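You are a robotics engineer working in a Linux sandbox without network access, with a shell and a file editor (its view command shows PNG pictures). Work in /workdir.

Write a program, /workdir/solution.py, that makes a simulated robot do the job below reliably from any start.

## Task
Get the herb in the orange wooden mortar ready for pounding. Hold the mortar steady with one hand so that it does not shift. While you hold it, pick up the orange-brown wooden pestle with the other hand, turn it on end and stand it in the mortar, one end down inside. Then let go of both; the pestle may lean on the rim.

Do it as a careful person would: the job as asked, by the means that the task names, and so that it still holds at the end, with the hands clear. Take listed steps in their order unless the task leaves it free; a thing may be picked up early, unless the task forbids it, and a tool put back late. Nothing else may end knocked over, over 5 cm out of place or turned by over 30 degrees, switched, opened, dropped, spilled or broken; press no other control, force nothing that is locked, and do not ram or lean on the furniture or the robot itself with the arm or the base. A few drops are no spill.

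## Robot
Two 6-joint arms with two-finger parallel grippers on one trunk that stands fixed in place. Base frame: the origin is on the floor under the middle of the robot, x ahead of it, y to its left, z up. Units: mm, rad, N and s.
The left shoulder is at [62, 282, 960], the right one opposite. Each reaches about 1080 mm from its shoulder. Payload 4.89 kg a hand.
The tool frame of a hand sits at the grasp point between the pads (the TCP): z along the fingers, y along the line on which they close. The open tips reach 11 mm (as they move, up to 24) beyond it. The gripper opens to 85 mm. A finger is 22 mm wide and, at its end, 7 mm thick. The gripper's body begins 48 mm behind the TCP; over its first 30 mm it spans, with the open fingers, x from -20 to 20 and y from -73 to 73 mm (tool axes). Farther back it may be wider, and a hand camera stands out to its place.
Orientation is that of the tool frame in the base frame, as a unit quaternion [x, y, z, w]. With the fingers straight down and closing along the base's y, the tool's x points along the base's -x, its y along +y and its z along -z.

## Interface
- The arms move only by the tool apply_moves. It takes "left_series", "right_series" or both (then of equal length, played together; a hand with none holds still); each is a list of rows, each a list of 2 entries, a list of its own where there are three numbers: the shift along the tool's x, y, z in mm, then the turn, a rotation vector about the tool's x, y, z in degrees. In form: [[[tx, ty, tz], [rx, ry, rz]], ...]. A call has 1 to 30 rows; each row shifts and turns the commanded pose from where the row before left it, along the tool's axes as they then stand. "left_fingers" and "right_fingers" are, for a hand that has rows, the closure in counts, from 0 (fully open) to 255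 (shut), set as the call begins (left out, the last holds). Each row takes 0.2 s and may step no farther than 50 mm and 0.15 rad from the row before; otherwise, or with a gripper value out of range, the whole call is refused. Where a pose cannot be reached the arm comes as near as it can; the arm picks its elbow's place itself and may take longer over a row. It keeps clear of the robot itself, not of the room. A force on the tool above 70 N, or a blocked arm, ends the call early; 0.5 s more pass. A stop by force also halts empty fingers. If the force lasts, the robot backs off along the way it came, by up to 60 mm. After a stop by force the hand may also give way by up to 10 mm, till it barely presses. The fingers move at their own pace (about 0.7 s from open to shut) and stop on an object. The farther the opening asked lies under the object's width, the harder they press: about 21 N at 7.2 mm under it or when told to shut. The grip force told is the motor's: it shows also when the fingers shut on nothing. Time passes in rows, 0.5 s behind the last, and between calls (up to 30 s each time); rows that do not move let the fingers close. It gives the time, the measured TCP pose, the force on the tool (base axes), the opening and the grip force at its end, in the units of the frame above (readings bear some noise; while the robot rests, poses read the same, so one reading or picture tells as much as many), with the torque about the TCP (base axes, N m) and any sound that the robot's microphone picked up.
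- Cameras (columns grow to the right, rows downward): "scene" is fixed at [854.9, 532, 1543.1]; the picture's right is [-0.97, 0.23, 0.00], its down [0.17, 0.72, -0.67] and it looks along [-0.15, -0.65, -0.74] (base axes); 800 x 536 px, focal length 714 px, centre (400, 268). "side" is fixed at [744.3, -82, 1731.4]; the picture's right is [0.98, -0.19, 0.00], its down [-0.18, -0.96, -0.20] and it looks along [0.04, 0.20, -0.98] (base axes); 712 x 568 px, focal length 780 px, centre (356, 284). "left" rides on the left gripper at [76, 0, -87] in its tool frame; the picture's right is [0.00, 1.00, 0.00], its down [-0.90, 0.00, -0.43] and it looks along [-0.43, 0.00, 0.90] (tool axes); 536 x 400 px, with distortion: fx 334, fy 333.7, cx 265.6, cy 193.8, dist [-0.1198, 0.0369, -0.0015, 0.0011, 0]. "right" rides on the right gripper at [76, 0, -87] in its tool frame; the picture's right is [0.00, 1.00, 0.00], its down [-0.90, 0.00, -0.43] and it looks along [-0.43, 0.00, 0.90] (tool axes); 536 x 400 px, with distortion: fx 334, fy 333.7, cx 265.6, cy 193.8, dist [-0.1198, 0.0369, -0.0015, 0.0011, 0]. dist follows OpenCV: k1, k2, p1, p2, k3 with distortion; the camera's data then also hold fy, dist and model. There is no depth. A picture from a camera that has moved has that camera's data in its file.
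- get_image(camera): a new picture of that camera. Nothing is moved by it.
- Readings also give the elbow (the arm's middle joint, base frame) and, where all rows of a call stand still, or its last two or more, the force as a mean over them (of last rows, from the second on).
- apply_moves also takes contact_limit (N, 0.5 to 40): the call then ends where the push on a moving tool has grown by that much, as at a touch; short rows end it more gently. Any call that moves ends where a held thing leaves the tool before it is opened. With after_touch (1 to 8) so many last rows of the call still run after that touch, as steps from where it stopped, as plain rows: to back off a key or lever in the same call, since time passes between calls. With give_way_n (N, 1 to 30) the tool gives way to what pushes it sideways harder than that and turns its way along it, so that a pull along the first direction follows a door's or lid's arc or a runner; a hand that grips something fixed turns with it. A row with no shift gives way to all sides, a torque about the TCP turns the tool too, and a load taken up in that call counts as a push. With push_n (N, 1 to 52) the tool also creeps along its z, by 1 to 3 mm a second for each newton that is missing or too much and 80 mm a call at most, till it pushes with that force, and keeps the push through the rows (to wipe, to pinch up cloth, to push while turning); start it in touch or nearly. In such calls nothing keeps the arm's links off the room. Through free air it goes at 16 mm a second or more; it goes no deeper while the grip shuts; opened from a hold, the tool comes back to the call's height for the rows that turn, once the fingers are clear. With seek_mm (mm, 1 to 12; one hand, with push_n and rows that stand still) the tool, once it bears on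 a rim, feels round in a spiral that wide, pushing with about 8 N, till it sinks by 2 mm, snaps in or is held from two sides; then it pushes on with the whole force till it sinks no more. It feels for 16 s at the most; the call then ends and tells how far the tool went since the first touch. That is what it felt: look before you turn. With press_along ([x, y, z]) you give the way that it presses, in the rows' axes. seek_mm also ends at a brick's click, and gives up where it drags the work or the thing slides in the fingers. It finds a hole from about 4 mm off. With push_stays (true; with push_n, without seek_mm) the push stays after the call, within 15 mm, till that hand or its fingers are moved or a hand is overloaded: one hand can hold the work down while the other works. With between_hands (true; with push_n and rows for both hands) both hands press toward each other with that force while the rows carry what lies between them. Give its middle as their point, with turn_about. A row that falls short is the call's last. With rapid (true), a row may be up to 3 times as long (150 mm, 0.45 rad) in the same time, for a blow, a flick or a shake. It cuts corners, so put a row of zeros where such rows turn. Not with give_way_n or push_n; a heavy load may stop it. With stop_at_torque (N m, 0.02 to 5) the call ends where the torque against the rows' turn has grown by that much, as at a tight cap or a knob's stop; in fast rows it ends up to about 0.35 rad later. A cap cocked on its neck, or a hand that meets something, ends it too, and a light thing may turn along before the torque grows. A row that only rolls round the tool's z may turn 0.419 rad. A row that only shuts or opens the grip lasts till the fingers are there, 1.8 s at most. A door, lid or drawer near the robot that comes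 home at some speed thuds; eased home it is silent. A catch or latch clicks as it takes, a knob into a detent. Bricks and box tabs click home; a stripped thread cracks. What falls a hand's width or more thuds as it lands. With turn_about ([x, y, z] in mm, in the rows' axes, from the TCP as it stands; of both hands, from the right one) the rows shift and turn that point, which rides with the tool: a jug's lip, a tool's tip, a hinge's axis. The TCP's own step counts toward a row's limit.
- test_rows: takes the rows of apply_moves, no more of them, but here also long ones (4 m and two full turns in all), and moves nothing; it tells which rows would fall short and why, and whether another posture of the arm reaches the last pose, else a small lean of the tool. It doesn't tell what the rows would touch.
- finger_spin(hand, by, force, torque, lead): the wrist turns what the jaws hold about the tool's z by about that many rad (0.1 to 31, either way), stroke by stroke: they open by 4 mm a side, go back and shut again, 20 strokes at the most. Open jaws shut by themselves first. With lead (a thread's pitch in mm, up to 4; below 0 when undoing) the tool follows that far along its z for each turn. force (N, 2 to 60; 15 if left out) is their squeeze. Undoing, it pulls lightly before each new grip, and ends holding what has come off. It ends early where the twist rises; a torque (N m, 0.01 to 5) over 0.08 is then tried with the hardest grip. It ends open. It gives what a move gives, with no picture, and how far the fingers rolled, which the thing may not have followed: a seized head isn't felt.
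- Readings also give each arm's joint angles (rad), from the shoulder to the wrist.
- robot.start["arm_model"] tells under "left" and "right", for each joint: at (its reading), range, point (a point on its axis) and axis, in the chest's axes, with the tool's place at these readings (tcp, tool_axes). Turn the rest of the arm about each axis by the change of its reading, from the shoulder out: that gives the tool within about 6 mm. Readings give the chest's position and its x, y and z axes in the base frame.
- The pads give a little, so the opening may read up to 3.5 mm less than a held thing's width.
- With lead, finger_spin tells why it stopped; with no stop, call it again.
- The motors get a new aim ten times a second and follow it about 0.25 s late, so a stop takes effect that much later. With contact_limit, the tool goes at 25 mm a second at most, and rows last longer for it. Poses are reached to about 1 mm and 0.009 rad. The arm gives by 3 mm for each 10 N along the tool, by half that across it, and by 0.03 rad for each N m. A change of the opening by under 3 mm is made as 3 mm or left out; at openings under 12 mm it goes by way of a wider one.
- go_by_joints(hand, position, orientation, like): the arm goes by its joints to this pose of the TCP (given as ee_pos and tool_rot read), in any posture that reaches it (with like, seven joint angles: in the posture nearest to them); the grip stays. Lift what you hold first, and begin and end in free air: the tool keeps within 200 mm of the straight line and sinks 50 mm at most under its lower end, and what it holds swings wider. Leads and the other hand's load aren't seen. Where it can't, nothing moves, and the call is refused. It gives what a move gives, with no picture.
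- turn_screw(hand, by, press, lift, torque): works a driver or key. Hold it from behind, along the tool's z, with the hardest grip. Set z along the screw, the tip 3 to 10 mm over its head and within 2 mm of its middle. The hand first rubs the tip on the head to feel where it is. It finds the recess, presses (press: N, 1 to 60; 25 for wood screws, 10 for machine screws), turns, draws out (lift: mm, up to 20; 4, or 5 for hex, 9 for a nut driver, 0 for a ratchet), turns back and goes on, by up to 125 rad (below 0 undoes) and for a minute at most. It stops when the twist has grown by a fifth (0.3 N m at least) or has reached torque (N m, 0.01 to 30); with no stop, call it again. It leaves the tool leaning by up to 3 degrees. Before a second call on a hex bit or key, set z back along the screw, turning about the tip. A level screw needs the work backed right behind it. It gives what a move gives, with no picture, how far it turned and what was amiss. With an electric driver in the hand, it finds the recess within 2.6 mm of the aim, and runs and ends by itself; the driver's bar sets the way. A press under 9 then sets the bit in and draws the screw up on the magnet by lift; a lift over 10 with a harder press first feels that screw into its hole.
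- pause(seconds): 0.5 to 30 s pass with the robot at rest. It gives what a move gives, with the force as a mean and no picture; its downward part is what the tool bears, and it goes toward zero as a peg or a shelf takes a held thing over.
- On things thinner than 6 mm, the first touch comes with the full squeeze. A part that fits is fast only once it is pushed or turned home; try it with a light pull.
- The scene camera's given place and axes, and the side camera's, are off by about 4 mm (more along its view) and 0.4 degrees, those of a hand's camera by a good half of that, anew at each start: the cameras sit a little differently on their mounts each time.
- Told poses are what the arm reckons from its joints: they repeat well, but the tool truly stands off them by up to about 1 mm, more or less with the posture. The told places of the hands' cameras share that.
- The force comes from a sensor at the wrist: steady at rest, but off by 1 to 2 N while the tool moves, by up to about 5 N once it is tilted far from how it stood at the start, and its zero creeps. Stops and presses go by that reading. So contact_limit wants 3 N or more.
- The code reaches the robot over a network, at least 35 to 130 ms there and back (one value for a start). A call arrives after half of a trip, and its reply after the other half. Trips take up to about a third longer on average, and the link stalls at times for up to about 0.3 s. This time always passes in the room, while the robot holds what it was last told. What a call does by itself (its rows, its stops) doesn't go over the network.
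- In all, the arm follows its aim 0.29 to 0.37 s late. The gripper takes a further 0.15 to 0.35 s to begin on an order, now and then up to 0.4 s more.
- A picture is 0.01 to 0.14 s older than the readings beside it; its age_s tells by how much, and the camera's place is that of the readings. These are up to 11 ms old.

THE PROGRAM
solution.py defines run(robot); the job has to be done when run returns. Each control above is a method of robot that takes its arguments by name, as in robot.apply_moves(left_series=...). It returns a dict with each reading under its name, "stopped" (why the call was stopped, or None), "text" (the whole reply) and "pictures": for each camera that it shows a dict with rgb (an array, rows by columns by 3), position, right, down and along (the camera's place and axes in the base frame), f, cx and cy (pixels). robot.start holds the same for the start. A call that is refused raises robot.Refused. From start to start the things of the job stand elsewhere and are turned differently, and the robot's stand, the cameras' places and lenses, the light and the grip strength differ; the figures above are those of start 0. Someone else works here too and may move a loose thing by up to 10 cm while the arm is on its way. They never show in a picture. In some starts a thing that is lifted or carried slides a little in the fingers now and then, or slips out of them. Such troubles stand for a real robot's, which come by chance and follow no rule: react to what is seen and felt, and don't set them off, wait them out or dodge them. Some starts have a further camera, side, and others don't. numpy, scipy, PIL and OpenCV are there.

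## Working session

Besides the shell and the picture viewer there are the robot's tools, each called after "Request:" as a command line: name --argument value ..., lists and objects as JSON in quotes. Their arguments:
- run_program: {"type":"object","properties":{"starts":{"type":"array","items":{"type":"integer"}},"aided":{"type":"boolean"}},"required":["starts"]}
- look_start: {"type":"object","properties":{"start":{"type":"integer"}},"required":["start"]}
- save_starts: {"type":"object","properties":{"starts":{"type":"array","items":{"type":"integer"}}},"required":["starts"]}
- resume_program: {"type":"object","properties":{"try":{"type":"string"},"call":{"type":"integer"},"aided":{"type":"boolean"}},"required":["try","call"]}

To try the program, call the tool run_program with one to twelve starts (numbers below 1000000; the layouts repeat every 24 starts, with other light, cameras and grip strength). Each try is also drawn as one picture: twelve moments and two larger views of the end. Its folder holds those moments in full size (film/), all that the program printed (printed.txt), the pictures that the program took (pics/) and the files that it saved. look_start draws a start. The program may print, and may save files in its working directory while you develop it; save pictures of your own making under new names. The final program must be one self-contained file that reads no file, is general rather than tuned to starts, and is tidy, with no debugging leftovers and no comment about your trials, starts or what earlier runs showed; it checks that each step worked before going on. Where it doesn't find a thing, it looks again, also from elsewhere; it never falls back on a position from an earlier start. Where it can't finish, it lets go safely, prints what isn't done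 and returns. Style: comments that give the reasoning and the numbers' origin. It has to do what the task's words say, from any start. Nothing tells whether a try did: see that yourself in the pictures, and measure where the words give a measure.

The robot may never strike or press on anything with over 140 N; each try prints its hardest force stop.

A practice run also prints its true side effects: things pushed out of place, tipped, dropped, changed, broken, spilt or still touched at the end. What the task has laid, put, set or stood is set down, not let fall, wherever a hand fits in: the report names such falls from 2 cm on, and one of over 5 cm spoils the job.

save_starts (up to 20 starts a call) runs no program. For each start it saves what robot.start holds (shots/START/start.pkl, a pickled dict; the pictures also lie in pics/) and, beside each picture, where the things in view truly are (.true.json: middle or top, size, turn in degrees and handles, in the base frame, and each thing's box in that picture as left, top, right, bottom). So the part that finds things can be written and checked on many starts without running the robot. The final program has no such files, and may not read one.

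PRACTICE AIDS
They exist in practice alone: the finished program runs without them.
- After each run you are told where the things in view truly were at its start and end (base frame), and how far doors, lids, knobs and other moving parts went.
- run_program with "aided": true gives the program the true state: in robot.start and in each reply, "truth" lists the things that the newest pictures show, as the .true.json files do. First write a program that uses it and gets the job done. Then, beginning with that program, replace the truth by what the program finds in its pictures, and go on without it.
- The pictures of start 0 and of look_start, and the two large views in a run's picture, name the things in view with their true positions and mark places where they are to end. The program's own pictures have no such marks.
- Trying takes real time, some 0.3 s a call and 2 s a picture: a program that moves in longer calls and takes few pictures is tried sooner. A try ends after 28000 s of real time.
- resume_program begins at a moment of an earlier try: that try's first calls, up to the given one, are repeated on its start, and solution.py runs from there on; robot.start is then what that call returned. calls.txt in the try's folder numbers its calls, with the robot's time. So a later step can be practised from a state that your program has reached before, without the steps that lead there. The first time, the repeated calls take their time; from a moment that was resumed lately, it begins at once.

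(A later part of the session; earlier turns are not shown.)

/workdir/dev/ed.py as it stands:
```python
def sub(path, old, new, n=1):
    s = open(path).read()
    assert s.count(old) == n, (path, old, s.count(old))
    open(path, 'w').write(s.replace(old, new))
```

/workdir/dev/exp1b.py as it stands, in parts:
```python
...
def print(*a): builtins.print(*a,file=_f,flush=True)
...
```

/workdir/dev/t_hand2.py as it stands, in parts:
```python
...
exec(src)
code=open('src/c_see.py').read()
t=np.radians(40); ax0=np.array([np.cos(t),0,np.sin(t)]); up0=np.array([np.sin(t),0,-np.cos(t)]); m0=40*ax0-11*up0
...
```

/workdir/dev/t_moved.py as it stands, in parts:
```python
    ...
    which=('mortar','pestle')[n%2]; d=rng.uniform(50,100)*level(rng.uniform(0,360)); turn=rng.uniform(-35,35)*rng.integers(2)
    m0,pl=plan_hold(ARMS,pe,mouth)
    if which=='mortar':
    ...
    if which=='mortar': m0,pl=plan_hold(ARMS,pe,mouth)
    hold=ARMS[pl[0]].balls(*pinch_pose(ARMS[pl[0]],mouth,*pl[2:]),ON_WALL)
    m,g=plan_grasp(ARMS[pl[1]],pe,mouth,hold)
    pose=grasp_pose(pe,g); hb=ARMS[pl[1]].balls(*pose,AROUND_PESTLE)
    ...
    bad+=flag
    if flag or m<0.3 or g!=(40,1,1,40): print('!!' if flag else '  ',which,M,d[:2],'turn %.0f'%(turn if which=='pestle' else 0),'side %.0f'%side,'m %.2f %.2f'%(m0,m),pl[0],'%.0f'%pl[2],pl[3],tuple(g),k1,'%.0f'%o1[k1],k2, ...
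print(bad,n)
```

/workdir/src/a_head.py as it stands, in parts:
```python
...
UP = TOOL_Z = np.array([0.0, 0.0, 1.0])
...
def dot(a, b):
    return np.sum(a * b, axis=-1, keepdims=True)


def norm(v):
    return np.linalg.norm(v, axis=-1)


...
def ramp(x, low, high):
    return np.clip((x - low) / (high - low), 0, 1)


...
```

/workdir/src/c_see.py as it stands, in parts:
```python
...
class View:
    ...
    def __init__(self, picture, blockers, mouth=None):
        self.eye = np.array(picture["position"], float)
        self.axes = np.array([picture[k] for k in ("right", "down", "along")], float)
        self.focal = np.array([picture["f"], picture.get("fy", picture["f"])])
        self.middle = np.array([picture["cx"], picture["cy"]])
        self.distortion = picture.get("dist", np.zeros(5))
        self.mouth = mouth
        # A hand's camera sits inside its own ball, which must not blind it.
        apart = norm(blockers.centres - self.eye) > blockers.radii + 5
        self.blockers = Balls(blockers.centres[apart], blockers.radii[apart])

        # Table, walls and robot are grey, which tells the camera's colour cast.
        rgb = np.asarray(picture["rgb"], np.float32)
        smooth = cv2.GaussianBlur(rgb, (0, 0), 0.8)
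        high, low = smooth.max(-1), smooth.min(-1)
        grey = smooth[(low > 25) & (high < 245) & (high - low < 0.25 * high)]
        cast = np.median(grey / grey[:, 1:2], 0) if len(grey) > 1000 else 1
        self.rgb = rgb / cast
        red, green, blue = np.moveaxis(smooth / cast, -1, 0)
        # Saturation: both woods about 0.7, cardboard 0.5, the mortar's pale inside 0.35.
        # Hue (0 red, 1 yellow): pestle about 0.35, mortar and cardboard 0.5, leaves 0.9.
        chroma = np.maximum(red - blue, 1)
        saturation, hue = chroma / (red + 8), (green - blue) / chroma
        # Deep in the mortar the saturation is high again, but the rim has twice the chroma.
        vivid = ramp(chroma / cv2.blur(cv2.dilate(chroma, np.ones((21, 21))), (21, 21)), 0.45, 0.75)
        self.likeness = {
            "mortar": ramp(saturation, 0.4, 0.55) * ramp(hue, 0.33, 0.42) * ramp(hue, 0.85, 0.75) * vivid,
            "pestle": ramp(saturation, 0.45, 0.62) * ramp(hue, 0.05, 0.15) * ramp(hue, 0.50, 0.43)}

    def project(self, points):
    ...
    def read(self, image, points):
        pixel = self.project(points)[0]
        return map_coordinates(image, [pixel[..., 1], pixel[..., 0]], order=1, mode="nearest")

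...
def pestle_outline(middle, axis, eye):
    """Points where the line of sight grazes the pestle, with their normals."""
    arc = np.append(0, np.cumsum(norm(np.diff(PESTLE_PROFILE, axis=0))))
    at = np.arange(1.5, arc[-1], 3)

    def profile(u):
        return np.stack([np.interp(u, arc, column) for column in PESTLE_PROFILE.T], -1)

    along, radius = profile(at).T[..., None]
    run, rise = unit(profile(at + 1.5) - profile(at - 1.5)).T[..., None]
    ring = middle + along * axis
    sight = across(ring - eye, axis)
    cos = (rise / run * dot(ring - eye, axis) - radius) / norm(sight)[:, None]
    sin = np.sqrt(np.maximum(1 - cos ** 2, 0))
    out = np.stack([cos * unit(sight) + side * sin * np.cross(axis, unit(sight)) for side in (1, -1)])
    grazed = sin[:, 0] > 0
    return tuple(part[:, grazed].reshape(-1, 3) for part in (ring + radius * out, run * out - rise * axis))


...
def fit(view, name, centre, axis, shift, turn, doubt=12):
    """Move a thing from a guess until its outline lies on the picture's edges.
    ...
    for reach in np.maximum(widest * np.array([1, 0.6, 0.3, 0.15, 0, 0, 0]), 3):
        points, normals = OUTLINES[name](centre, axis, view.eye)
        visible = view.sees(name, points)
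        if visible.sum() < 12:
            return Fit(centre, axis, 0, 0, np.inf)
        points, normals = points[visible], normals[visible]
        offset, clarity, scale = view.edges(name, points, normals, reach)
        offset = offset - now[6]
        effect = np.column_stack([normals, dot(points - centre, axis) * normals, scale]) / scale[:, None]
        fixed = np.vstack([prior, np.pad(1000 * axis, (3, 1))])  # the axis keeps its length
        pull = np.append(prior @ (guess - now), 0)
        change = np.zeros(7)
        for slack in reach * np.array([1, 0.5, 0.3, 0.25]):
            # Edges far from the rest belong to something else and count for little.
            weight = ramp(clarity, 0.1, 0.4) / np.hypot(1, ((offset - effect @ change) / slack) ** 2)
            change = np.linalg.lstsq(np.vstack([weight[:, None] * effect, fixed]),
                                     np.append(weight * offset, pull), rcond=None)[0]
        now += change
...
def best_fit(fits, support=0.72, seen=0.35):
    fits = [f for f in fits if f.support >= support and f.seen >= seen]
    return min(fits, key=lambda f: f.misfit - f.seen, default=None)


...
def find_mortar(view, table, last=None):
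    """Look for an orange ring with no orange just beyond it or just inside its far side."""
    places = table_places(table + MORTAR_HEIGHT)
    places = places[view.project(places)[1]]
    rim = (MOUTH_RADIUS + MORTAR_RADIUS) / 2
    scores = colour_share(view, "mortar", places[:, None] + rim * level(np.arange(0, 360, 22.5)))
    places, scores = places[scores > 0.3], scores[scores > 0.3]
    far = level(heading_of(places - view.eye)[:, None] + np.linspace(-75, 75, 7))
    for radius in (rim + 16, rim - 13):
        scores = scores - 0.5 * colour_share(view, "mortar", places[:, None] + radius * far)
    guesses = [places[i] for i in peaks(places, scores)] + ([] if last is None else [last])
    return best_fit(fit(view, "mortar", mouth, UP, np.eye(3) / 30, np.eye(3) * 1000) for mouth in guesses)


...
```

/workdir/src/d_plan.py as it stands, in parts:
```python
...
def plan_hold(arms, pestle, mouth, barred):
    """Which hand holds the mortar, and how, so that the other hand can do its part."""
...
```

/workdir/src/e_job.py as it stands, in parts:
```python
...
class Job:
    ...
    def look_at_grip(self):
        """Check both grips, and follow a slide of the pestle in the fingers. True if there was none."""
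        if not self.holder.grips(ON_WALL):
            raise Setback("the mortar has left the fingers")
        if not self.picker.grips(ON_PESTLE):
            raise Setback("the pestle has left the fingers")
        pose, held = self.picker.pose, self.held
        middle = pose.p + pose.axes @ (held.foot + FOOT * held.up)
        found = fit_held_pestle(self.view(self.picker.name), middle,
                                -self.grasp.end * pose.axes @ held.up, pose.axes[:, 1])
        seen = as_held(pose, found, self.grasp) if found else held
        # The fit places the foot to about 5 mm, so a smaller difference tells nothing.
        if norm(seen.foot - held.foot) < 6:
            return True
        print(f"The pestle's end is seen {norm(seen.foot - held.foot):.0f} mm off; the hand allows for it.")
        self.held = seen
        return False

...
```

```bash
cd /workdir
python - <<'EOF'
exec(open('dev/ed.py').read())
sub('src/c_see.py', '''        self.likeness = {
            "mortar": ramp(saturation, 0.4, 0.55) * ramp(hue, 0.33, 0.42) * ramp(hue, 0.85, 0.75) * vivid,
            "pestle": ramp(saturation, 0.45, 0.62) * ramp(hue, 0.05, 0.15) * ramp(hue, 0.50, 0.43)}
''', '''        orange = ramp(hue, 0.33, 0.42) * ramp(hue, 0.85, 0.75)
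        brown = ramp(hue, 0.05, 0.15) * ramp(hue, 0.50, 0.43)
        self.likeness = {"mortar": ramp(saturation, 0.4, 0.55) * orange * vivid,
                         "pestle": ramp(saturation, 0.45, 0.62) * brown}
''')
sub('src/c_see.py', '''    grazed = sin[:, 0] > 0
    return tuple(part[:, grazed].reshape(-1, 3) for part in (ring + radius * out, run * out - rise * axis))
''', '''    points, normals, grazed = ring + radius * out, run * out - rise * axis, sin[:, 0] > 0
    return points[:, grazed].reshape(-1, 3), normals[:, grazed].reshape(-1, 3)
''')
sub('src/c_see.py', '''        effect = np.column_stack([normals, dot(points - centre, axis) * normals, scale]) / scale[:, None]
''', '''        shifted = normals / scale[:, None]  # pixels for each mm that a point moves
        effect = np.column_stack([shifted, dot(points - centre, axis) * shifted, np.ones_like(scale)])
''')
sub('src/c_see.py', '''    return best_fit(fit(view, "mortar", mouth, UP, np.eye(3) / 30, np.eye(3) * 1000) for mouth in guesses)
''', '''    # It may stand anywhere, but upright.
    return best_fit(fit(view, "mortar", mouth, UP, np.eye(3) / 30, np.eye(3) * 1000)
                    for mouth in guesses)
''')
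sub('src/e_job.py', '''        if norm(seen.foot - held.foot) < 6:
            return True
        print(f"The pestle's end is seen {norm(seen.foot - held.foot):.0f} mm off; the hand allows for it.")
''', '''        slide = norm(seen.foot - held.foot)
        if slide < 6:
            return True
        print(f"The pestle's end is seen {slide:.0f} mm off; the hand allows for it.")
''')
s=open('dev/t_moved.py').read()
s=s.replace("plan_hold(ARMS,pe,mouth)","plan_hold(ARMS,pe,mouth,[])").replace("mouth,*pl[2:])","mouth,pl)").replace("pe,mouth,hold)","pe,mouth,hold,[])").replace("g!=(40,1,1,40)","0").replace("m<0.3","0")
open('dev/t_moved.py','w').write(s)
EOF
timeout 500 python dev/t_moved.py 1 | tail -20; dev/build.sh
```

```text
!! pestle [ 946. -124.] [-20.8 -92.8] turn 12 side 18 m 0.85 -0.11 right 48 10 (-55, 1, 1, 0, 40) bucket 37 scale 41 t 0.0
!! mortar [ 946. -124.] [-9.6 98.2] turn 0 side 13 m -0.00 -0.00 right 48 10 (-55, 1, 1, 0, 30) scale 88 plate 22 t 0.9
2 120
1098 solution.py
```

Request:
run_program --starts '[100,101,102,103,104,105,106,107,108,109,110,111]'

```text
start 100: the program ran to its end; ended at 79 s after 41 calls; force stops 0; side effects: none; picture: runs/018_start100/film.png
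truly, at the start (base frame, mm): wooden mortar middle [896.0, -124.0, 805.0], turned -90.0 degrees; wooden pestle middle [913.0, 77.0, 766.0], turned 16.0 degrees; mortar top [896.0, -124.0, 776.0], turned -90.0 degrees; sealer plug middle [625.0, -229.0, 654.0], turned 0.0 degrees; sealer power key middle [968.0, -202.0, 770.0], slid to -0.0 (shut 0.0, open 2.0)
truly, at the end (base frame, mm): wooden mortar middle [896.0, -125.0, 805.0], turned -90.0 degrees; wooden pestle middle [913.0, -95.0, 872.0], turned -122.0 degrees; mortar top [896.0, -125.0, 776.0], turned -90.0 degrees; sealed sachet middle [1015.0, 215.0, 796.0], turned -94.0 degrees; sealed sachet middle [1014.0, 219.0, 797.0], turned -94.0 degrees; sealed sachet middle [1016.0, 223.0, 796.0], turned -94.0 degrees; sealed sachet middle [1016.0, 227.0, 797.0], turned -94.0 degrees; sealed sachet middle [1016.0, 232.0, 797.0], turned -94.0 degrees; sealed sachet middle [1013.0, 237.0, 797.0], turned -94.0 degrees; sealer power key middle [968.0, -202.0, 770.0], slid to -0.0 (shut 0.0, open 2.0); sealed sachet middle [1014.0, 241.0, 796.0], turned -94.0 degrees; sealed sachet middle [1013.0, 245.0, 797.0], turned -94.0 degrees; sealed sachet middle [1013.0, 249.0, 796.0], turned -94.0 degrees; sealed sachet middle [1015.0, 254.0, 797.0], turned -94.0 degrees; sealed sachet middle [1014.0, 258.0, 796.0], turned -94.0 degrees; sealed sachet middle [1015.0, 262.0, 797.0], turned -94.0 degrees
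truly, parts that move: sealer power key slides from 0 (shut) to 2 (open) mm: -0 at the start, -0 to -0 on the way, -0 at the end; scale tare key slides from 0 (shut) to 1 (open) mm: -0 at the start, -0 to -0 on the way, -0 at the end; sealer jaw turns from 15 (shut) to 0 (open) degrees: 14.7 at the start, 14.7 to 14.7 on the way, 14.7 at the end; scale power key slides from 0 (shut) to 1 (open) mm: -0 at the start, -0 to -0 on the way, -0 at the end
Done: the pestle stands in the mortar and both hands are clear.

start 101: the program ran to its end; ended at 81 s after 41 calls; force stops 0; side effects: none; picture: runs/018_start101/film.png
truly, at the start (base frame, mm): wooden mortar middle [946.0, -124.0, 805.0], turned -90.0 degrees; wooden pestle middle [963.0, 77.0, 766.0], turned 16.0 degrees; mortar top [946.0, -124.0, 776.0], turned -90.0 degrees; sealer plug middle [675.0, -229.0, 654.0], turned 0.0 degrees
truly, at the end (base frame, mm): wooden mortar middle [948.0, -124.0, 805.0], turned -91.0 degrees; wooden pestle middle [964.0, -94.0, 872.0], turned -123.0 degrees; mortar top [948.0, -124.0, 776.0], turned -91.0 degrees; sealer power key middle [1018.0, -202.0, 770.0], slid to -0.0 (shut 0.0, open 2.0); heat sealer middle [1048.0, -181.0, 760.0], turned 24.0 degrees; sealer jaw middle [1056.0, -150.0, 760.0], turned to 14.7 degrees (shut 15.0, open 0.0); sealed sachet middle [1065.0, 215.0, 796.0], turned -94.0 degrees; sealed sachet middle [1064.0, 219.0, 797.0], turned -94.0 degrees; sealed sachet middle [1066.0, 223.0, 796.0], turned -94.0 degrees; scale tare key middle [1047.0, -101.0, 762.0], slid to -0.0 (shut 0.0, open 1.0); sealed sachet middle [1066.0, 227.0, 797.0], turned -94.0 degrees; sealed sachet middle [1063.0, 237.0, 797.0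], turned -94.0 degrees; sealed sachet middle [1066.0, 232.0, 797.0], turned -94.0 degrees; scale power key middle [1042.0, -65.0, 762.0], slid to -0.0 (shut 0.0, open 1.0); sealed sachet middle [1064.0, 241.0, 796.0], turned -94.0 degrees; sealed sachet middle [1063.0, 245.0, 797.0], turned -94.0 degrees
truly, parts that move: sealer power key slides from 0 (shut) to 2 (open) mm: -0 at the start, -0 to -0 on the way, -0 at the end; scale tare key slides from 0 (shut) to 1 (open) mm: -0 at the start, -0 to -0 on the way, -0 at the end; sealer jaw turns from 15 (shut) to 0 (open) degrees: 14.7 at the start, 14.7 to 14.7 on the way, 14.7 at the end; scale power key slides from 0 (shut) to 1 (open) mm: -0 at the start, -0 to -0 on the way, -0 at the end
Done: the pestle stands in the mortar and both hands are clear.

start 102: the program ran to its end; ended at 81 s after 41 calls; force stops 0; side effects: none; picture: runs/018_start102/film.png
truly, at the start (base frame, mm): wooden mortar middle [896.0, -74.0, 805.0], turned -90.0 degrees; wooden pestle middle [913.0, 127.0, 766.0], turned 16.0 degrees; mortar top [896.0, -74.0, 776.0], turned -90.0 degrees; sealer plug middle [625.0, -179.0, 654.0], turned 0.0 degrees; spare plastic liner sheet middle [865.0, 521.0, 749.0], its own corners [[755.0, 606.0, 749.0], [755.0, 436.0, 749.0], [975.0, 436.0, 750.0], [975.0, 606.0, 749.0]], 100% lying open
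truly, at the end (base frame, mm): wooden mortar middle [895.0, -75.0, 805.0], turned -89.0 degrees; wooden pestle middle [900.0, -41.0, 871.0], turned -92.0 degrees; mortar top [895.0, -75.0, 776.0], turned -89.0 degrees; sealer power key middle [968.0, -152.0, 770.0], slid to -0.0 (shut 0.0, open 2.0); heat sealer middle [998.0, -131.0, 760.0], turned 24.0 degrees; sealer jaw middle [1006.0, -100.0, 760.0], turned to 14.7 degrees (shut 15.0, open 0.0); scale tare key middle [997.0, -51.0, 762.0], slid to -0.0 (shut 0.0, open 1.0); sealed sachet middle [1015.0, 265.0, 796.0], turned -94.0 degrees; sealed sachet middle [1014.0, 269.0, 797.0], turned -94.0 degrees; sealed sachet middle [1016.0, 273.0, 796.0], turned -94.0 degrees; sealed sachet middle [1016.0, 277.0, 797.0], turned -94.0 degrees; sealed sachet middle [1013.0, 287.0, 797.0], turned -94.0 degrees; sealed sachet middle [1016.0, 282.0, 797.0], turned -94.0 degrees; scale power key middle [992.0, -15.0, 762.0], slid to -0.0 (shut 0.0, open 1.0); sealed sachet middle [1014.0, 291.0, 796.0], turned -94.0 degrees; sealed sachet middle [1013.0, 295.0, 797.0], turned -94.0 degrees
truly, parts that move: scale tare key slides from 0 (shut) to 1 (open) mm: -0 at the start, -0 to -0 on the way, -0 at the end; sealer jaw turns from 15 (shut) to 0 (open) degrees: 14.7 at the start, 14.7 to 14.7 on the way, 14.7 at the end; scale power key slides from 0 (shut) to 1 (open) mm: -0 at the start, -0 to -0 on the way, -0 at the end; sealer power key slides from 0 (shut) to 2 (open) mm: -0 at the start, -0 to -0 on the way, -0 at the end
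The pestle's end is seen 9 mm off; the hand allows for it.
Done: the pestle stands in the mortar and both hands are clear.

start 103: the program ran to its end; ended at 107 s after 58 calls; force stops 0; side effects: none; picture: runs/018_start103/film.png
truly, at the start (base frame, mm): wooden mortar middle [896.0, -124.0, 805.0], turned -90.0 degrees; wooden pestle middle [913.0, 77.0, 766.0], turned 16.0 degrees; mortar top [896.0, -124.0, 776.0], turned -90.0 degrees; sealer plug middle [625.0, -229.0, 654.0], turned 0.0 degrees
truly, at the end (base frame, mm): wooden mortar middle [896.0, -124.0, 805.0], turned -91.0 degrees; wooden pestle middle [914.0, -95.0, 872.0], turned -118.0 degrees; mortar top [896.0, -124.0, 776.0], turned -91.0 degrees; sealed sachet middle [1015.0, 215.0, 796.0], turned -94.0 degrees; sealed sachet middle [1014.0, 219.0, 797.0], turned -94.0 degrees; sealed sachet middle [1016.0, 223.0, 796.0], turned -94.0 degrees; sealed sachet middle [1016.0, 227.0, 797.0], turned -94.0 degrees; sealed sachet middle [1016.0, 232.0, 797.0], turned -94.0 degrees; sealed sachet middle [1013.0, 237.0, 797.0], turned -94.0 degrees; sealer power key middle [968.0, -202.0, 770.0], slid to -0.0 (shut 0.0, open 2.0); sealed sachet middle [1014.0, 241.0, 796.0], turned -94.0 degrees; sealed sachet middle [1013.0, 245.0, 797.0], turned -94.0 degrees; sealed sachet middle [1013.0, 249.0, 796.0], turned -94.0 degrees; sealed sachet middle [1015.0, 254.0, 797.0], turned -94.0 degrees; sealed sachet middle [1014.0, 258.0, 796.0], turned -94.0 degrees; sealed sachet middle [1015.0, 262.0, 797.0], turned -94.0 degrees
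truly, parts that move: sealer power key slides from 0 (shut) to 2 (open) mm: -0 at the start, -0 to -0 on the way, -0 at the end; scale tare key slides from 0 (shut) to 1 (open) mm: -0 at the start, -0 to -0 on the way, -0 at the end; sealer jaw turns from 15 (shut) to 0 (open) degrees: 14.7 at the start, 14.7 to 14.7 on the way, 14.7 at the end; scale power key slides from 0 (shut) to 1 (open) mm: -0 at the start, -0 to -0 on the way, -0 at the end
Setback: the left hand was stopped in row 4 (left hand): the held thing left the tool; the commanded pose is now the measured one.
Done: the pestle stands in the mortar and both hands are clear.

start 104: the program ran to its end; ended at 102 s after 58 calls; force stops 0; side effects: none; picture: runs/018_start104/film.png
truly, at the start (base frame, mm): wooden mortar middle [946.0, -124.0, 805.0], turned -90.0 degrees; wooden pestle middle [963.0, 77.0, 766.0], turned 16.0 degrees; mortar top [946.0, -124.0, 776.0], turned -90.0 degrees; sealer plug middle [675.0, -229.0, 654.0], turned 0.0 degrees
truly, at the end (base frame, mm): wooden mortar middle [946.0, -124.0, 805.0], turned -91.0 degrees; wooden pestle middle [965.0, -95.0, 871.0], turned -111.0 degrees; mortar top [946.0, -124.0, 776.0], turned -91.0 degrees; sealer power key middle [1018.0, -202.0, 770.0], slid to -0.0 (shut 0.0, open 2.0); heat sealer middle [1048.0, -181.0, 760.0], turned 24.0 degrees; sealer jaw middle [1056.0, -150.0, 760.0], turned to 14.7 degrees (shut 15.0, open 0.0); sealed sachet middle [1065.0, 215.0, 796.0], turned -94.0 degrees; sealed sachet middle [1064.0, 219.0, 797.0], turned -94.0 degrees; sealed sachet middle [1066.0, 223.0, 796.0], turned -94.0 degrees; sealed sachet middle [1066.0, 227.0, 797.0], turned -94.0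 degrees; scale tare key middle [1047.0, -101.0, 762.0], slid to -0.0 (shut 0.0, open 1.0); sealed sachet middle [1063.0, 237.0, 797.0], turned -94.0 degrees; sealed sachet middle [1066.0, 232.0, 797.0], turned -94.0 degrees; sealed sachet middle [1064.0, 241.0, 796.0], turned -94.0 degrees; scale power key middle [1042.0, -65.0, 762.0], slid to -0.0 (shut 0.0, open 1.0); sealed sachet middle [1063.0, 245.0, 797.0], turned -94.0 degrees
truly, parts that move: scale tare key slides from 0 (shut) to 1 (open) mm: -0 at the start, -0 to -0 on the way, -0 at the end; sealer jaw turns from 15 (shut) to 0 (open) degrees: 14.7 at the start, 14.7 to 14.7 on the way, 14.7 at the end; scale power key slides from 0 (shut) to 1 (open) mm: -0 at the start, -0 to -0 on the way, -0 at the end; sealer power key slides from 0 (shut) to 2 (open) mm: -0 at the start, -0 to -0 on the way, -0 at the end
Setback: the left hand was stopped in row 4 (left hand): the held thing left the tool; the commanded pose is now the measured one.
Done: the pestle stands in the mortar and both hands are clear.

start 105: the program ran to its end; ended at 78 s after 43 calls; force stops 0; side effects: none; picture: runs/018_start105/film.png
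truly, at the start (base frame, mm): wooden mortar middle [896.0, -74.0, 805.0], turned -90.0 degrees; wooden pestle middle [913.0, 127.0, 766.0], turned 16.0 degrees; mortar top [896.0, -74.0, 776.0], turned -90.0 degrees; sealer plug middle [625.0, -179.0, 654.0], turned 0.0 degrees; sealer power key middle [968.0, -152.0, 770.0], slid to -0.0 (shut 0.0, open 2.0)
truly, at the end (base frame, mm): wooden mortar middle [895.0, -74.0, 805.0], turned -90.0 degrees; wooden pestle middle [899.0, -40.0, 870.0], turned -93.0 degrees; mortar top [895.0, -74.0, 776.0], turned -90.0 degrees; sealer power key middle [968.0, -152.0, 770.0], slid to -0.0 (shut 0.0, open 2.0); heat sealer middle [998.0, -131.0, 760.0], turned 24.0 degrees; sealed sachet middle [1014.0, 269.0, 797.0], turned -94.0 degrees; sealed sachet middle [1016.0, 273.0, 796.0], turned -94.0 degrees; sealer jaw middle [1006.0, -100.0, 760.0], turned to 14.7 degrees (shut 15.0, open 0.0); sealed sachet middle [1016.0, 277.0, 797.0], turned -94.0 degrees; sealed sachet middle [1013.0, 287.0, 797.0], turned -94.0 degrees; sealed sachet middle [1016.0, 282.0, 797.0], turned -94.0 degrees; sealed sachet middle [1014.0, 291.0, 796.0], turned -94.0 degrees; sealed sachet middle [1013.0, 295.0, 797.0], turned -94.0 degrees; scale tare key middle [997.0, -51.0, 762.0], slid to -0.0 (shut 0.0, open 1.0); sealed sachet middle [1013.0, 299.0, 796.0], turned -94.0 degrees; sealed sachet middle [1015.0, 304.0, 797.0], turned -94.0 degrees
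truly, parts that move: sealer power key slides from 0 (shut) to 2 (open) mm: -0 at the start, -0 to -0 on the way, -0 at the end; scale tare key slides from 0 (shut) to 1 (open) mm: -0 at the start, -0 to -0 on the way, -0 at the end; sealer jaw turns from 15 (shut) to 0 (open) degrees: 14.7 at the start, 14.7 to 14.7 on the way, 14.7 at the end; scale power key slides from 0 (shut) to 1 (open) mm: -0 at the start, -0 to -0 on the way, -0 at the end
The pestle's end is seen 20 mm off; the hand allows for it.
The pestle's end is seen 8 mm off; the hand allows for it.
Done: the pestle stands in the mortar and both hands are clear.

start 106: the program ran to its end; ended at 81 s after 41 calls; force stops 0; side effects: none; picture: runs/018_start106/film.png
truly, at the start (base frame, mm): wooden mortar middle [896.0, -124.0, 805.0], turned -90.0 degrees; wooden pestle middle [913.0, 77.0, 766.0], turned 16.0 degrees; mortar top [896.0, -124.0, 776.0], turned -90.0 degrees; sealer plug middle [625.0, -229.0, 654.0], turned 0.0 degrees; spare plastic liner sheet middle [865.0, 471.0, 749.0], its own corners [[755.0, 556.0, 749.0], [755.0, 386.0, 749.0], [975.0, 386.0, 750.0], [975.0, 556.0, 749.0]], 100% lying open; sealed sachet middle [1013.0, 237.0, 797.0], turned -94.0 degrees; sealed sachet middle [1013.0, 245.0, 797.0], turned -94.0 degrees; sealed sachet middle [1013.0, 249.0, 796.0], turned -94.0 degrees; sealed sachet middle [1015.0, 262.0, 797.0], turned -94.0 degrees; sealed sachet middle [1014.0, 258.0, 796.0], turned -94.0 degrees; sealed sachet middle [1015.0, 254.0, 797.0], turned -94.0 degrees; sealed sachet middle [1014.0, 241.0, 796.0], turned -94.0 degrees; sealed sachet middle [1016.0, 270.0, 797.0], turned -94.0 degrees; sealed sachet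 middle [1016.0, 266.0, 797.0], turned -94.0 degrees; sealed sachet middle [1015.0, 275.0, 795.0], turned -94.0 degrees; sealed sachet middle [1016.0, 280.0, 797.0], turned -94.0 degrees
truly, at the end (base frame, mm): wooden mortar middle [896.0, -124.0, 805.0], turned -90.0 degrees; wooden pestle middle [904.0, -91.0, 871.0], turned -102.0 degrees; mortar top [896.0, -124.0, 776.0], turned -90.0 degrees; sealer power key middle [968.0, -202.0, 770.0], slid to -0.0 (shut 0.0, open 2.0); sealed sachet middle [1016.0, 223.0, 796.0], turned -94.0 degrees; sealed sachet middle [1016.0, 227.0, 797.0], turned -94.0 degrees; sealed sachet middle [1013.0, 237.0, 797.0], turned -94.0 degrees; sealed sachet middle [1016.0, 232.0, 797.0], turned -94.0 degrees; sealed sachet middle [1013.0, 245.0, 797.0], turned -94.0 degrees; sealed sachet middle [1013.0, 249.0, 796.0], turned -94.0 degrees; sealed sachet middle [1015.0, 254.0, 797.0], turned -94.0 degrees; sealed sachet middle [1015.0, 262.0, 797.0], turned -94.0 degrees; sealed sachet middle [1016.0, 266.0, 797.0], turned -94.0 degrees; sealed sachet middle [1016.0, 270.0, 797.0], turned -94.0 degrees; sealed sachet middle [1016.0, 280.0, 797.0], turned -94.0 degrees; heat sealer middle [998.0, -181.0, 760.0], turned 24.0 degrees
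truly, parts that move: scale tare key slides from 0 (shut) to 1 (open) mm: -0 at the start, -0 to -0 on the way, -0 at the end; sealer jaw turns from 15 (shut) to 0 (open) degrees: 14.7 at the start, 14.7 to 14.7 on the way, 14.7 at the end; scale power key slides from 0 (shut) to 1 (open) mm: -0 at the start, -0 to -0 on the way, -0 at the end; sealer power key slides from 0 (shut) to 2 (open) mm: -0 at the start, -0 to -0 on the way, -0 at the end
The pestle's end is seen 8 mm off; the hand allows for it.
Done: the pestle stands in the mortar and both hands are clear.

start 107: the program ran to its end; ended at 79 s after 41 calls; force stops 0; side effects: none; picture: runs/018_start107/film.png
truly, at the start (base frame, mm): wooden mortar middle [946.0, -124.0, 805.0], turned -90.0 degrees; wooden pestle middle [963.0, 77.0, 766.0], turned 16.0 degrees; mortar top [946.0, -124.0, 776.0], turned -90.0 degrees; sealer plug middle [675.0, -229.0, 654.0], turned 0.0 degrees
truly, at the end (base frame, mm): wooden mortar middle [947.0, -123.0, 805.0], turned -92.0 degrees; wooden pestle middle [964.0, -93.0, 872.0], turned -120.0 degrees; mortar top [947.0, -123.0, 776.0], turned -92.0 degrees; sealer power key middle [1018.0, -202.0, 770.0], slid to -0.0 (shut 0.0, open 2.0); heat sealer middle [1048.0, -181.0, 760.0], turned 24.0 degrees; sealer jaw middle [1056.0, -149.0, 760.0], turned to 14.7 degrees (shut 15.0, open 0.0); sealed sachet middle [1065.0, 215.0, 796.0], turned -94.0 degrees; sealed sachet middle [1064.0, 219.0, 797.0], turned -94.0 degrees; sealed sachet middle [1066.0, 223.0, 796.0], turned -94.0 degrees; sealed sachet middle [1066.0, 227.0, 797.0], turned -94.0 degrees; scale tare key middle [1047.0, -101.0, 762.0], slid to -0.0 (shut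 0.0, open 1.0); sealed sachet middle [1063.0, 237.0, 797.0], turned -94.0 degrees; sealed sachet middle [1066.0, 232.0, 797.0], turned -94.0 degrees; sealed sachet middle [1064.0, 241.0, 796.0], turned -94.0 degrees; scale power key middle [1042.0, -65.0, 762.0], slid to -0.0 (shut 0.0, open 1.0); sealed sachet middle [1063.0, 246.0, 797.0], turned -94.0 degrees
truly, parts that move: scale tare key slides from 0 (shut) to 1 (open) mm: -0 at the start, -0 to -0 on the way, -0 at the end; sealer jaw turns from 15 (shut) to 0 (open) degrees: 14.7 at the start, 14.7 to 14.7 on the way, 14.7 at the end; scale power key slides from 0 (shut) to 1 (open) mm: -0 at the start, -0 to -0 on the way, -0 at the end; sealer power key slides from 0 (shut) to 2 (open) mm: -0 at the start, -0 to -0 on the way, -0 at the end
Done: the pestle stands in the mortar and both hands are clear.

start 108: the program ran to its end; ended at 76 s after 41 calls; force stops 0; side effects: none; picture: runs/018_start108/film.png
truly, at the start (base frame, mm): wooden mortar middle [896.0, -74.0, 805.0], turned -90.0 degrees; wooden pestle middle [913.0, 127.0, 766.0], turned 16.0 degrees; mortar top [896.0, -74.0, 776.0], turned -90.0 degrees; spare plastic liner sheet middle [865.0, 521.0, 749.0], its own corners [[755.0, 606.0, 749.0], [755.0, 436.0, 749.0], [975.0, 436.0, 750.0], [975.0, 606.0, 749.0]], 100% lying open; sealed sachet middle [1017.0, 342.0, 797.0], turned -94.0 degrees; sealed sachet middle [1016.0, 330.0, 797.0], turned -94.0 degrees; sealed sachet middle [1016.0, 320.0, 797.0], turned -94.0 degrees; sealed sachet middle [1015.0, 325.0, 795.0], turned -94.0 degrees; sealed sachet middle [1015.0, 312.0, 797.0], turned -94.0 degrees; sealed sachet middle [1017.0, 350.0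, 797.0], turned -94.0 degrees; sealed sachet middle [1016.0, 338.0, 796.0], turned -94.0 degrees; sealed sachet middle [1016.0, 316.0, 797.0], turned -94.0 degrees; sealed sachet middle [1017.0, 346.0, 796.0], turned -94.0 degrees; sealed sachet middle [1014.0, 308.0, 796.0], turned -94.0 degrees; sealed sachet middle [1013.0, 295.0, 797.0], turned -94.0 degrees; sealed sachet middle [1013.0, 299.0, 796.0], turned -94.0 degrees
truly, at the end (base frame, mm): wooden mortar middle [896.0, -74.0, 805.0], turned -90.0 degrees; wooden pestle middle [913.0, -45.0, 872.0], turned -121.0 degrees; mortar top [896.0, -74.0, 776.0], turned -90.0 degrees; sealed sachet middle [1014.0, 269.0, 797.0], turned -94.0 degrees; sealed sachet middle [1016.0, 273.0, 796.0], turned -94.0 degrees; sealed sachet middle [1016.0, 277.0, 797.0], turned -94.0 degrees; sealed sachet middle [1016.0, 282.0, 797.0], turned -94.0 degrees; sealed sachet middle [1013.0, 287.0, 797.0], turned -94.0 degrees; sealed sachet middle [1014.0, 291.0, 796.0], turned -94.0 degrees; sealed sachet middle [1013.0, 295.0, 797.0], turned -94.0 degrees; sealed sachet middle [1013.0, 299.0, 796.0], turned -94.0 degrees; sealed sachet middle [1015.0, 304.0, 797.0], turned -94.0 degrees; sealer power key middle [968.0, -152.0, 770.0], slid to -0.0 (shut 0.0, open 2.0); sealed sachet middle [1015.0, 312.0, 797.0], turned -94.0 degrees; sealed sachet middle [1016.0, 316.0, 797.0], turned -94.0 degrees; sealed sachet middle [1016.0, 320.0, 797.0], turned -94.0 degrees
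truly, parts that move: scale tare key slides from 0 (shut) to 1 (open) mm: -0 at the start, -0 to -0 on the way, -0 at the end; sealer jaw turns from 15 (shut) to 0 (open) degrees: 14.7 at the start, 14.7 to 14.7 on the way, 14.7 at the end; scale power key slides from 0 (shut) to 1 (open) mm: -0 at the start, -0 to -0 on the way, -0 at the end; sealer power key slides from 0 (shut) to 2 (open) mm: -0 at the start, -0 to -0 on the way, -0 at the end
Done: the pestle stands in the mortar and both hands are clear.

start 109: the program ran to its end; ended at 79 s after 41 calls; force stops 0; side effects: none; picture: runs/018_start109/film.png
truly, at the start (base frame, mm): wooden mortar middle [896.0, -124.0, 805.0], turned -90.0 degrees; wooden pestle middle [913.0, 77.0, 766.0], turned 16.0 degrees; mortar top [896.0, -124.0, 776.0], turned -90.0 degrees; sealer plug middle [625.0, -229.0, 654.0], turned 0.0 degrees
truly, at the end (base frame, mm): wooden mortar middle [896.0, -123.0, 805.0], turned -91.0 degrees; wooden pestle middle [913.0, -93.0, 872.0], turned -123.0 degrees; mortar top [896.0, -123.0, 776.0], turned -91.0 degrees; sealed sachet middle [1015.0, 215.0, 796.0], turned -94.0 degrees; sealed sachet middle [1014.0, 219.0, 797.0], turned -94.0 degrees; sealed sachet middle [1016.0, 223.0, 796.0], turned -94.0 degrees; sealed sachet middle [1016.0, 227.0, 797.0], turned -94.0 degrees; sealed sachet middle [1016.0, 232.0, 797.0], turned -94.0 degrees; sealed sachet middle [1013.0, 237.0, 797.0], turned -94.0 degrees; sealer power key middle [968.0, -202.0, 770.0], slid to -0.0 (shut 0.0, open 2.0); sealed sachet middle [1014.0, 241.0, 796.0], turned -94.0 degrees; sealed sachet middle [1013.0, 245.0, 797.0], turned -94.0 degrees; sealed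 sachet middle [1013.0, 249.0, 796.0], turned -94.0 degrees; sealed sachet middle [1015.0, 254.0, 797.0], turned -94.0 degrees; sealed sachet middle [1014.0, 258.0, 796.0], turned -94.0 degrees; sealed sachet middle [1015.0, 262.0, 797.0], turned -94.0 degrees
truly, parts that move: sealer power key slides from 0 (shut) to 2 (open) mm: -0 at the start, -0 to -0 on the way, -0 at the end; scale tare key slides from 0 (shut) to 1 (open) mm: -0 at the start, -0 to -0 on the way, -0 at the end; sealer jaw turns from 15 (shut) to 0 (open) degrees: 14.7 at the start, 14.7 to 14.7 on the way, 14.7 at the end; scale power key slides from 0 (shut) to 1 (open) mm: -0 at the start, -0 to -0 on the way, -0 at the end
Done: the pestle stands in the mortar and both hands are clear.

start 110: the program ran to its end; ended at 78 s after 41 calls; force stops 0; side effects: none; picture: runs/018_start110/film.png
truly, at the start (base frame, mm): wooden mortar middle [946.0, -124.0, 805.0], turned -90.0 degrees; wooden pestle middle [963.0, 77.0, 766.0], turned 16.0 degrees; mortar top [946.0, -124.0, 776.0], turned -90.0 degrees; sealer plug middle [675.0, -229.0, 654.0], turned 0.0 degrees
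truly, at the end (base frame, mm): wooden mortar middle [948.0, -124.0, 805.0], turned -92.0 degrees; wooden pestle middle [964.0, -93.0, 872.0], turned -122.0 degrees; mortar top [948.0, -124.0, 776.0], turned -92.0 degrees; sealer power key middle [1018.0, -202.0, 770.0], slid to -0.0 (shut 0.0, open 2.0); heat sealer middle [1048.0, -181.0, 760.0], turned 24.0 degrees; sealer jaw middle [1056.0, -150.0, 760.0], turned to 14.7 degrees (shut 15.0, open 0.0); sealed sachet middle [1065.0, 215.0, 796.0], turned -94.0 degrees; sealed sachet middle [1064.0, 219.0, 797.0], turned -94.0 degrees; sealed sachet middle [1066.0, 223.0, 796.0], turned -94.0 degrees; scale tare key middle [1047.0, -101.0, 762.0], slid to -0.0 (shut 0.0, open 1.0); sealed sachet middle [1066.0, 227.0, 797.0], turned -94.0 degrees; sealed sachet middle [1063.0, 237.0, 797.0], turned -94.0 degrees; sealed sachet middle [1066.0, 232.0, 797.0], turned -94.0 degrees; scale power key middle [1042.0, -65.0, 762.0], slid to -0.0 (shut 0.0, open 1.0); sealed sachet middle [1064.0, 241.0, 796.0], turned -94.0 degrees; sealed sachet middle [1063.0, 245.0, 797.0], turned -94.0 degrees
truly, parts that move: scale tare key slides from 0 (shut) to 1 (open) mm: -0 at the start, -0 to -0 on the way, -0 at the end; sealer jaw turns from 15 (shut) to 0 (open) degrees: 14.7 at the start, 14.7 to 14.7 on the way, 14.7 at the end; scale power key slides from 0 (shut) to 1 (open) mm: -0 at the start, -0 to -0 on the way, -0 at the end; sealer power key slides from 0 (shut) to 2 (open) mm: -0 at the start, -0 to -0 on the way, -0 at the end
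Done: the pestle stands in the mortar and both hands are clear.

start 111: the program ran to its end; ended at 80 s after 41 calls; force stops 0; side effects: none; picture: runs/018_start111/film.png
truly, at the start (base frame, mm): wooden mortar middle [946.0, -124.0, 805.0], turned -90.0 degrees; wooden pestle middle [963.0, 77.0, 766.0], turned 16.0 degrees; mortar top [946.0, -124.0, 776.0], turned -90.0 degrees; spare plastic liner sheet middle [915.0, 471.0, 749.0], its own corners [[805.0, 556.0, 749.0], [805.0, 386.0, 749.0], [1025.0, 386.0, 750.0], [1025.0, 556.0, 749.0]], 100% lying open; sealed sachet middle [1067.0, 292.0, 797.0], turned -94.0 degrees; sealed sachet middle [1067.0, 300.0, 797.0], turned -94.0 degrees; sealed sachet middle [1068.0, 309.0, 797.0], turned -94.0 degrees; sealed sachet middle [1067.0, 296.0, 796.0], turned -94.0 degrees; sealed sachet middle [1066.0, 280.0, 797.0], turned -94.0 degrees; sealed sachet middle [1068.0, 314.0, 796.0], turned -94.0 degrees; sealed sachet middle [1069.0, 322.0, 797.0], turned -94.0 degrees; sealed sachet middle [1066.0, 288.0, 796.0], turned -94.0 degrees; sealed sachet middle [1065.0, 275.0, 795.0], turned -94.0 degrees; sealed sachet middle [1068.0, 305.0, 795.0], turned -94.0 degrees; sealed sachet middle [1066.0, 270.0, 797.0], turned -94.0 degrees; sealed sachet middle [1067.0, 283.0, 796.0], turned -94.0 degrees
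truly, at the end (base frame, mm): wooden mortar middle [946.0, -124.0, 805.0], turned -90.0 degrees; wooden pestle middle [963.0, -94.0, 872.0], turned -122.0 degrees; mortar top [946.0, -124.0, 776.0], turned -90.0 degrees; sealer power key middle [1018.0, -202.0, 770.0], slid to -0.0 (shut 0.0, open 2.0); heat sealer middle [1048.0, -181.0, 760.0], turned 24.0 degrees; sealer jaw middle [1056.0, -150.0, 760.0], turned to 14.7 degrees (shut 15.0, open 0.0); sealed sachet middle [1065.0, 215.0, 796.0], turned -94.0 degrees; sealed sachet middle [1064.0, 219.0, 797.0], turned -94.0 degrees; scale tare key middle [1047.0, -101.0, 762.0], slid to -0.0 (shut 0.0, open 1.0); sealed sachet middle [1066.0, 223.0, 796.0], turned -94.0 degrees; sealed sachet middle [1066.0, 227.0, 797.0], turned -94.0 degrees; sealed sachet middle [1063.0, 237.0, 797.0], turned -94.0 degrees; sealed sachet middle [1066.0, 232.0, 797.0], turned -94.0 degrees; scale power key middle [1042.0, -65.0, 762.0], slid to -0.0 (shut 0.0, open 1.0); sealed sachet middle [1064.0, 241.0, 796.0], turned -94.0 degrees; sealed sachet middle [1063.0, 245.0, 797.0], turned -94.0 degrees
truly, parts that move: sealer power key slides from 0 (shut) to 2 (open) mm: -0 at the start, -0 to -0 on the way, -0 at the end; scale tare key slides from 0 (shut) to 1 (open) mm: -0 at the start, -0 to -0 on the way, -0 at the end; sealer jaw turns from 15 (shut) to 0 (open) degrees: 14.7 at the start, 14.7 to 14.7 on the way, 14.7 at the end; scale power key slides from 0 (shut) to 1 (open) mm: -0 at the start, -0 to -0 on the way, -0 at the end
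Done: the pestle stands in the mortar and both hands are clear.
```

View /workdir/runs/018_start104/film.png

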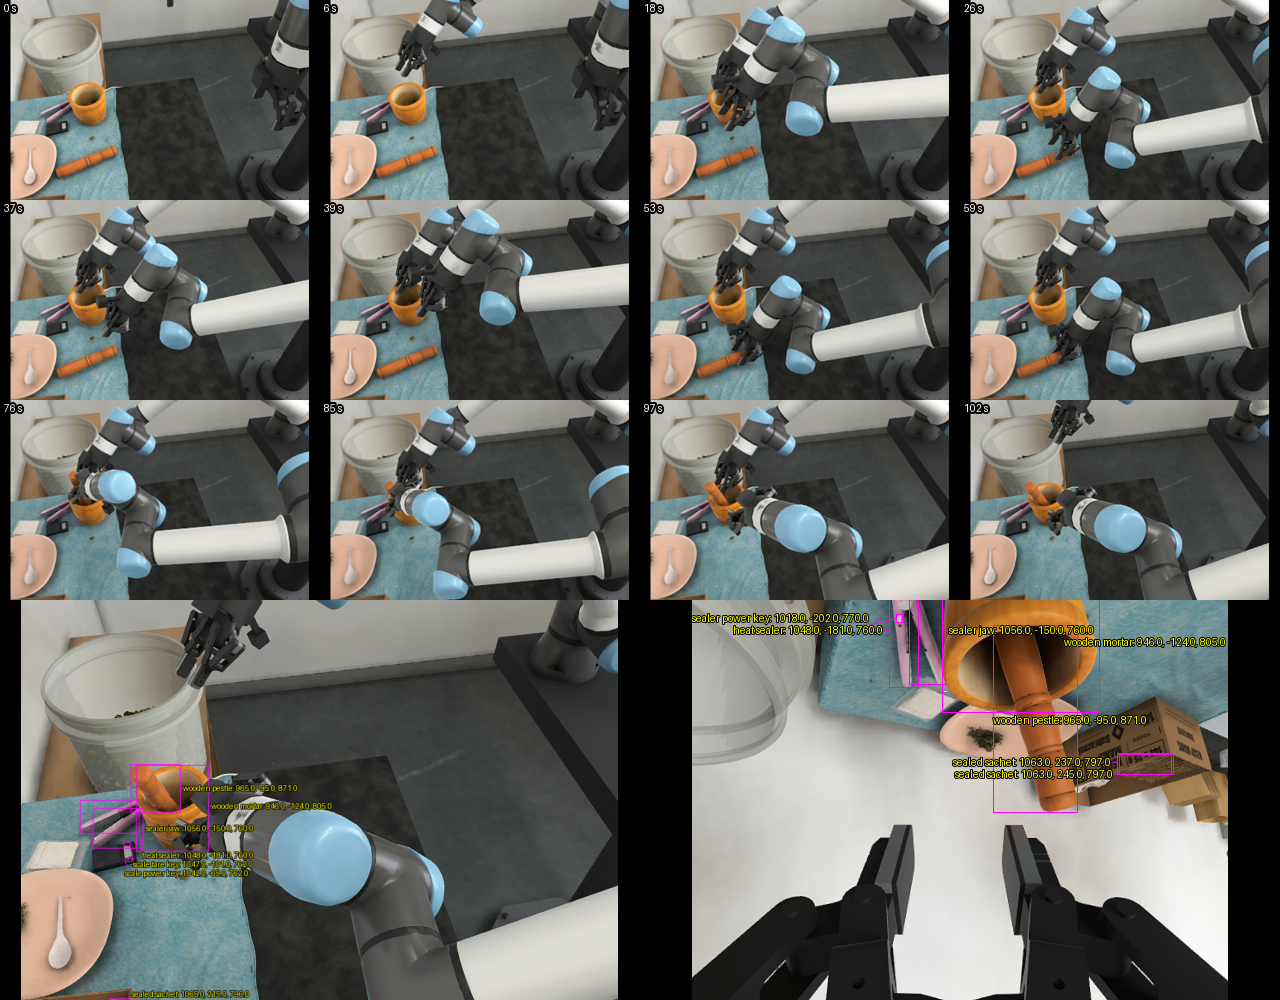

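View /workdir/runs/018_start105/film.png

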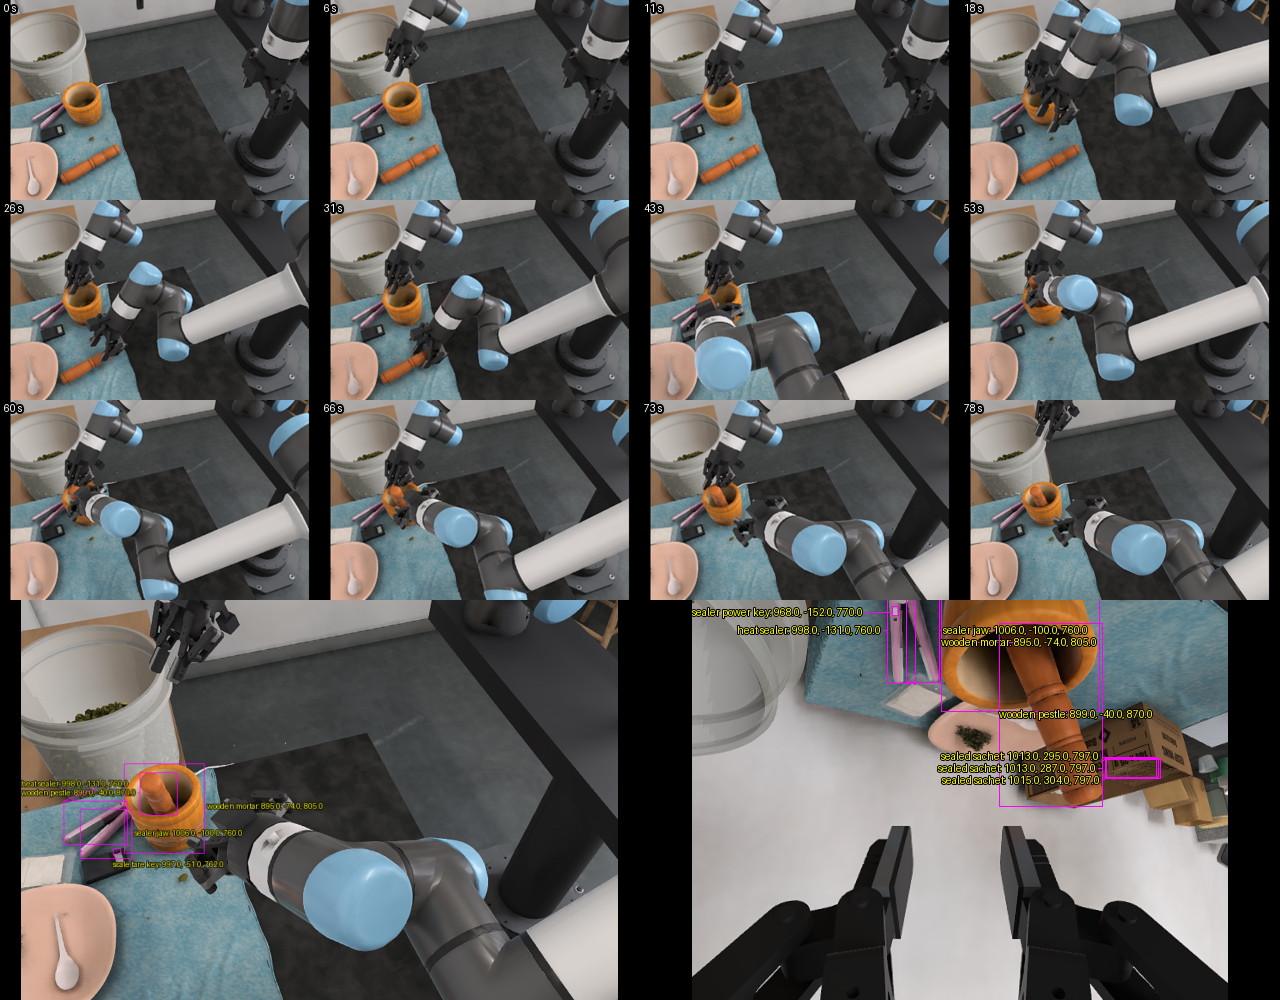

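```bash
cd /workdir; cp solution.py dev/solution_v3_12of12.py; ls runs/018_start105/pics runs/018_start105/film; sed -n '20,36p' runs/018_start105/calls.txt | cut -c1-160
```

```text
runs/018_start105/film:
00_0s.png
01_6s.png
02_11s.png
03_18s.png
04_26s.png
05_31s.png
06_43s.png
07_53s.png
08_60s.png
09_66s.png
10_73s.png
11_78s.png

runs/018_start105/pics:
000_left.json
000_left.png
000_right.json
000_right.png
000_scene.json
000_scene.png
000_side.json
000_side.png
003_right.json
003_right.png
006_right.json
006_right.png
015_left.json
015_left.png
018_left.json
018_left.png
030_left.json
030_left.png
032_left.json
032_left.png
034_left.json
034_left.png
045_left.json
045_left.png
054_right.json
054_right.png
20 37.5 s apply_moves
21 38.6 s apply_moves
22 43.1 s apply_moves
23 43.2 s get_image
24 45.8 s apply_moves
25 45.8 s get_image
26 47.4 s apply_moves
27 47.4 s get_image
28 52.7 s apply_moves
29 56.3 s apply_moves
30 60.5 s apply_moves
31 62.0 s apply_moves
32 63.3 s apply_moves
33 64.6 s apply_moves
34 66.3 s apply_moves
35 66.4 s get_image
36 68.5 s apply_moves
```

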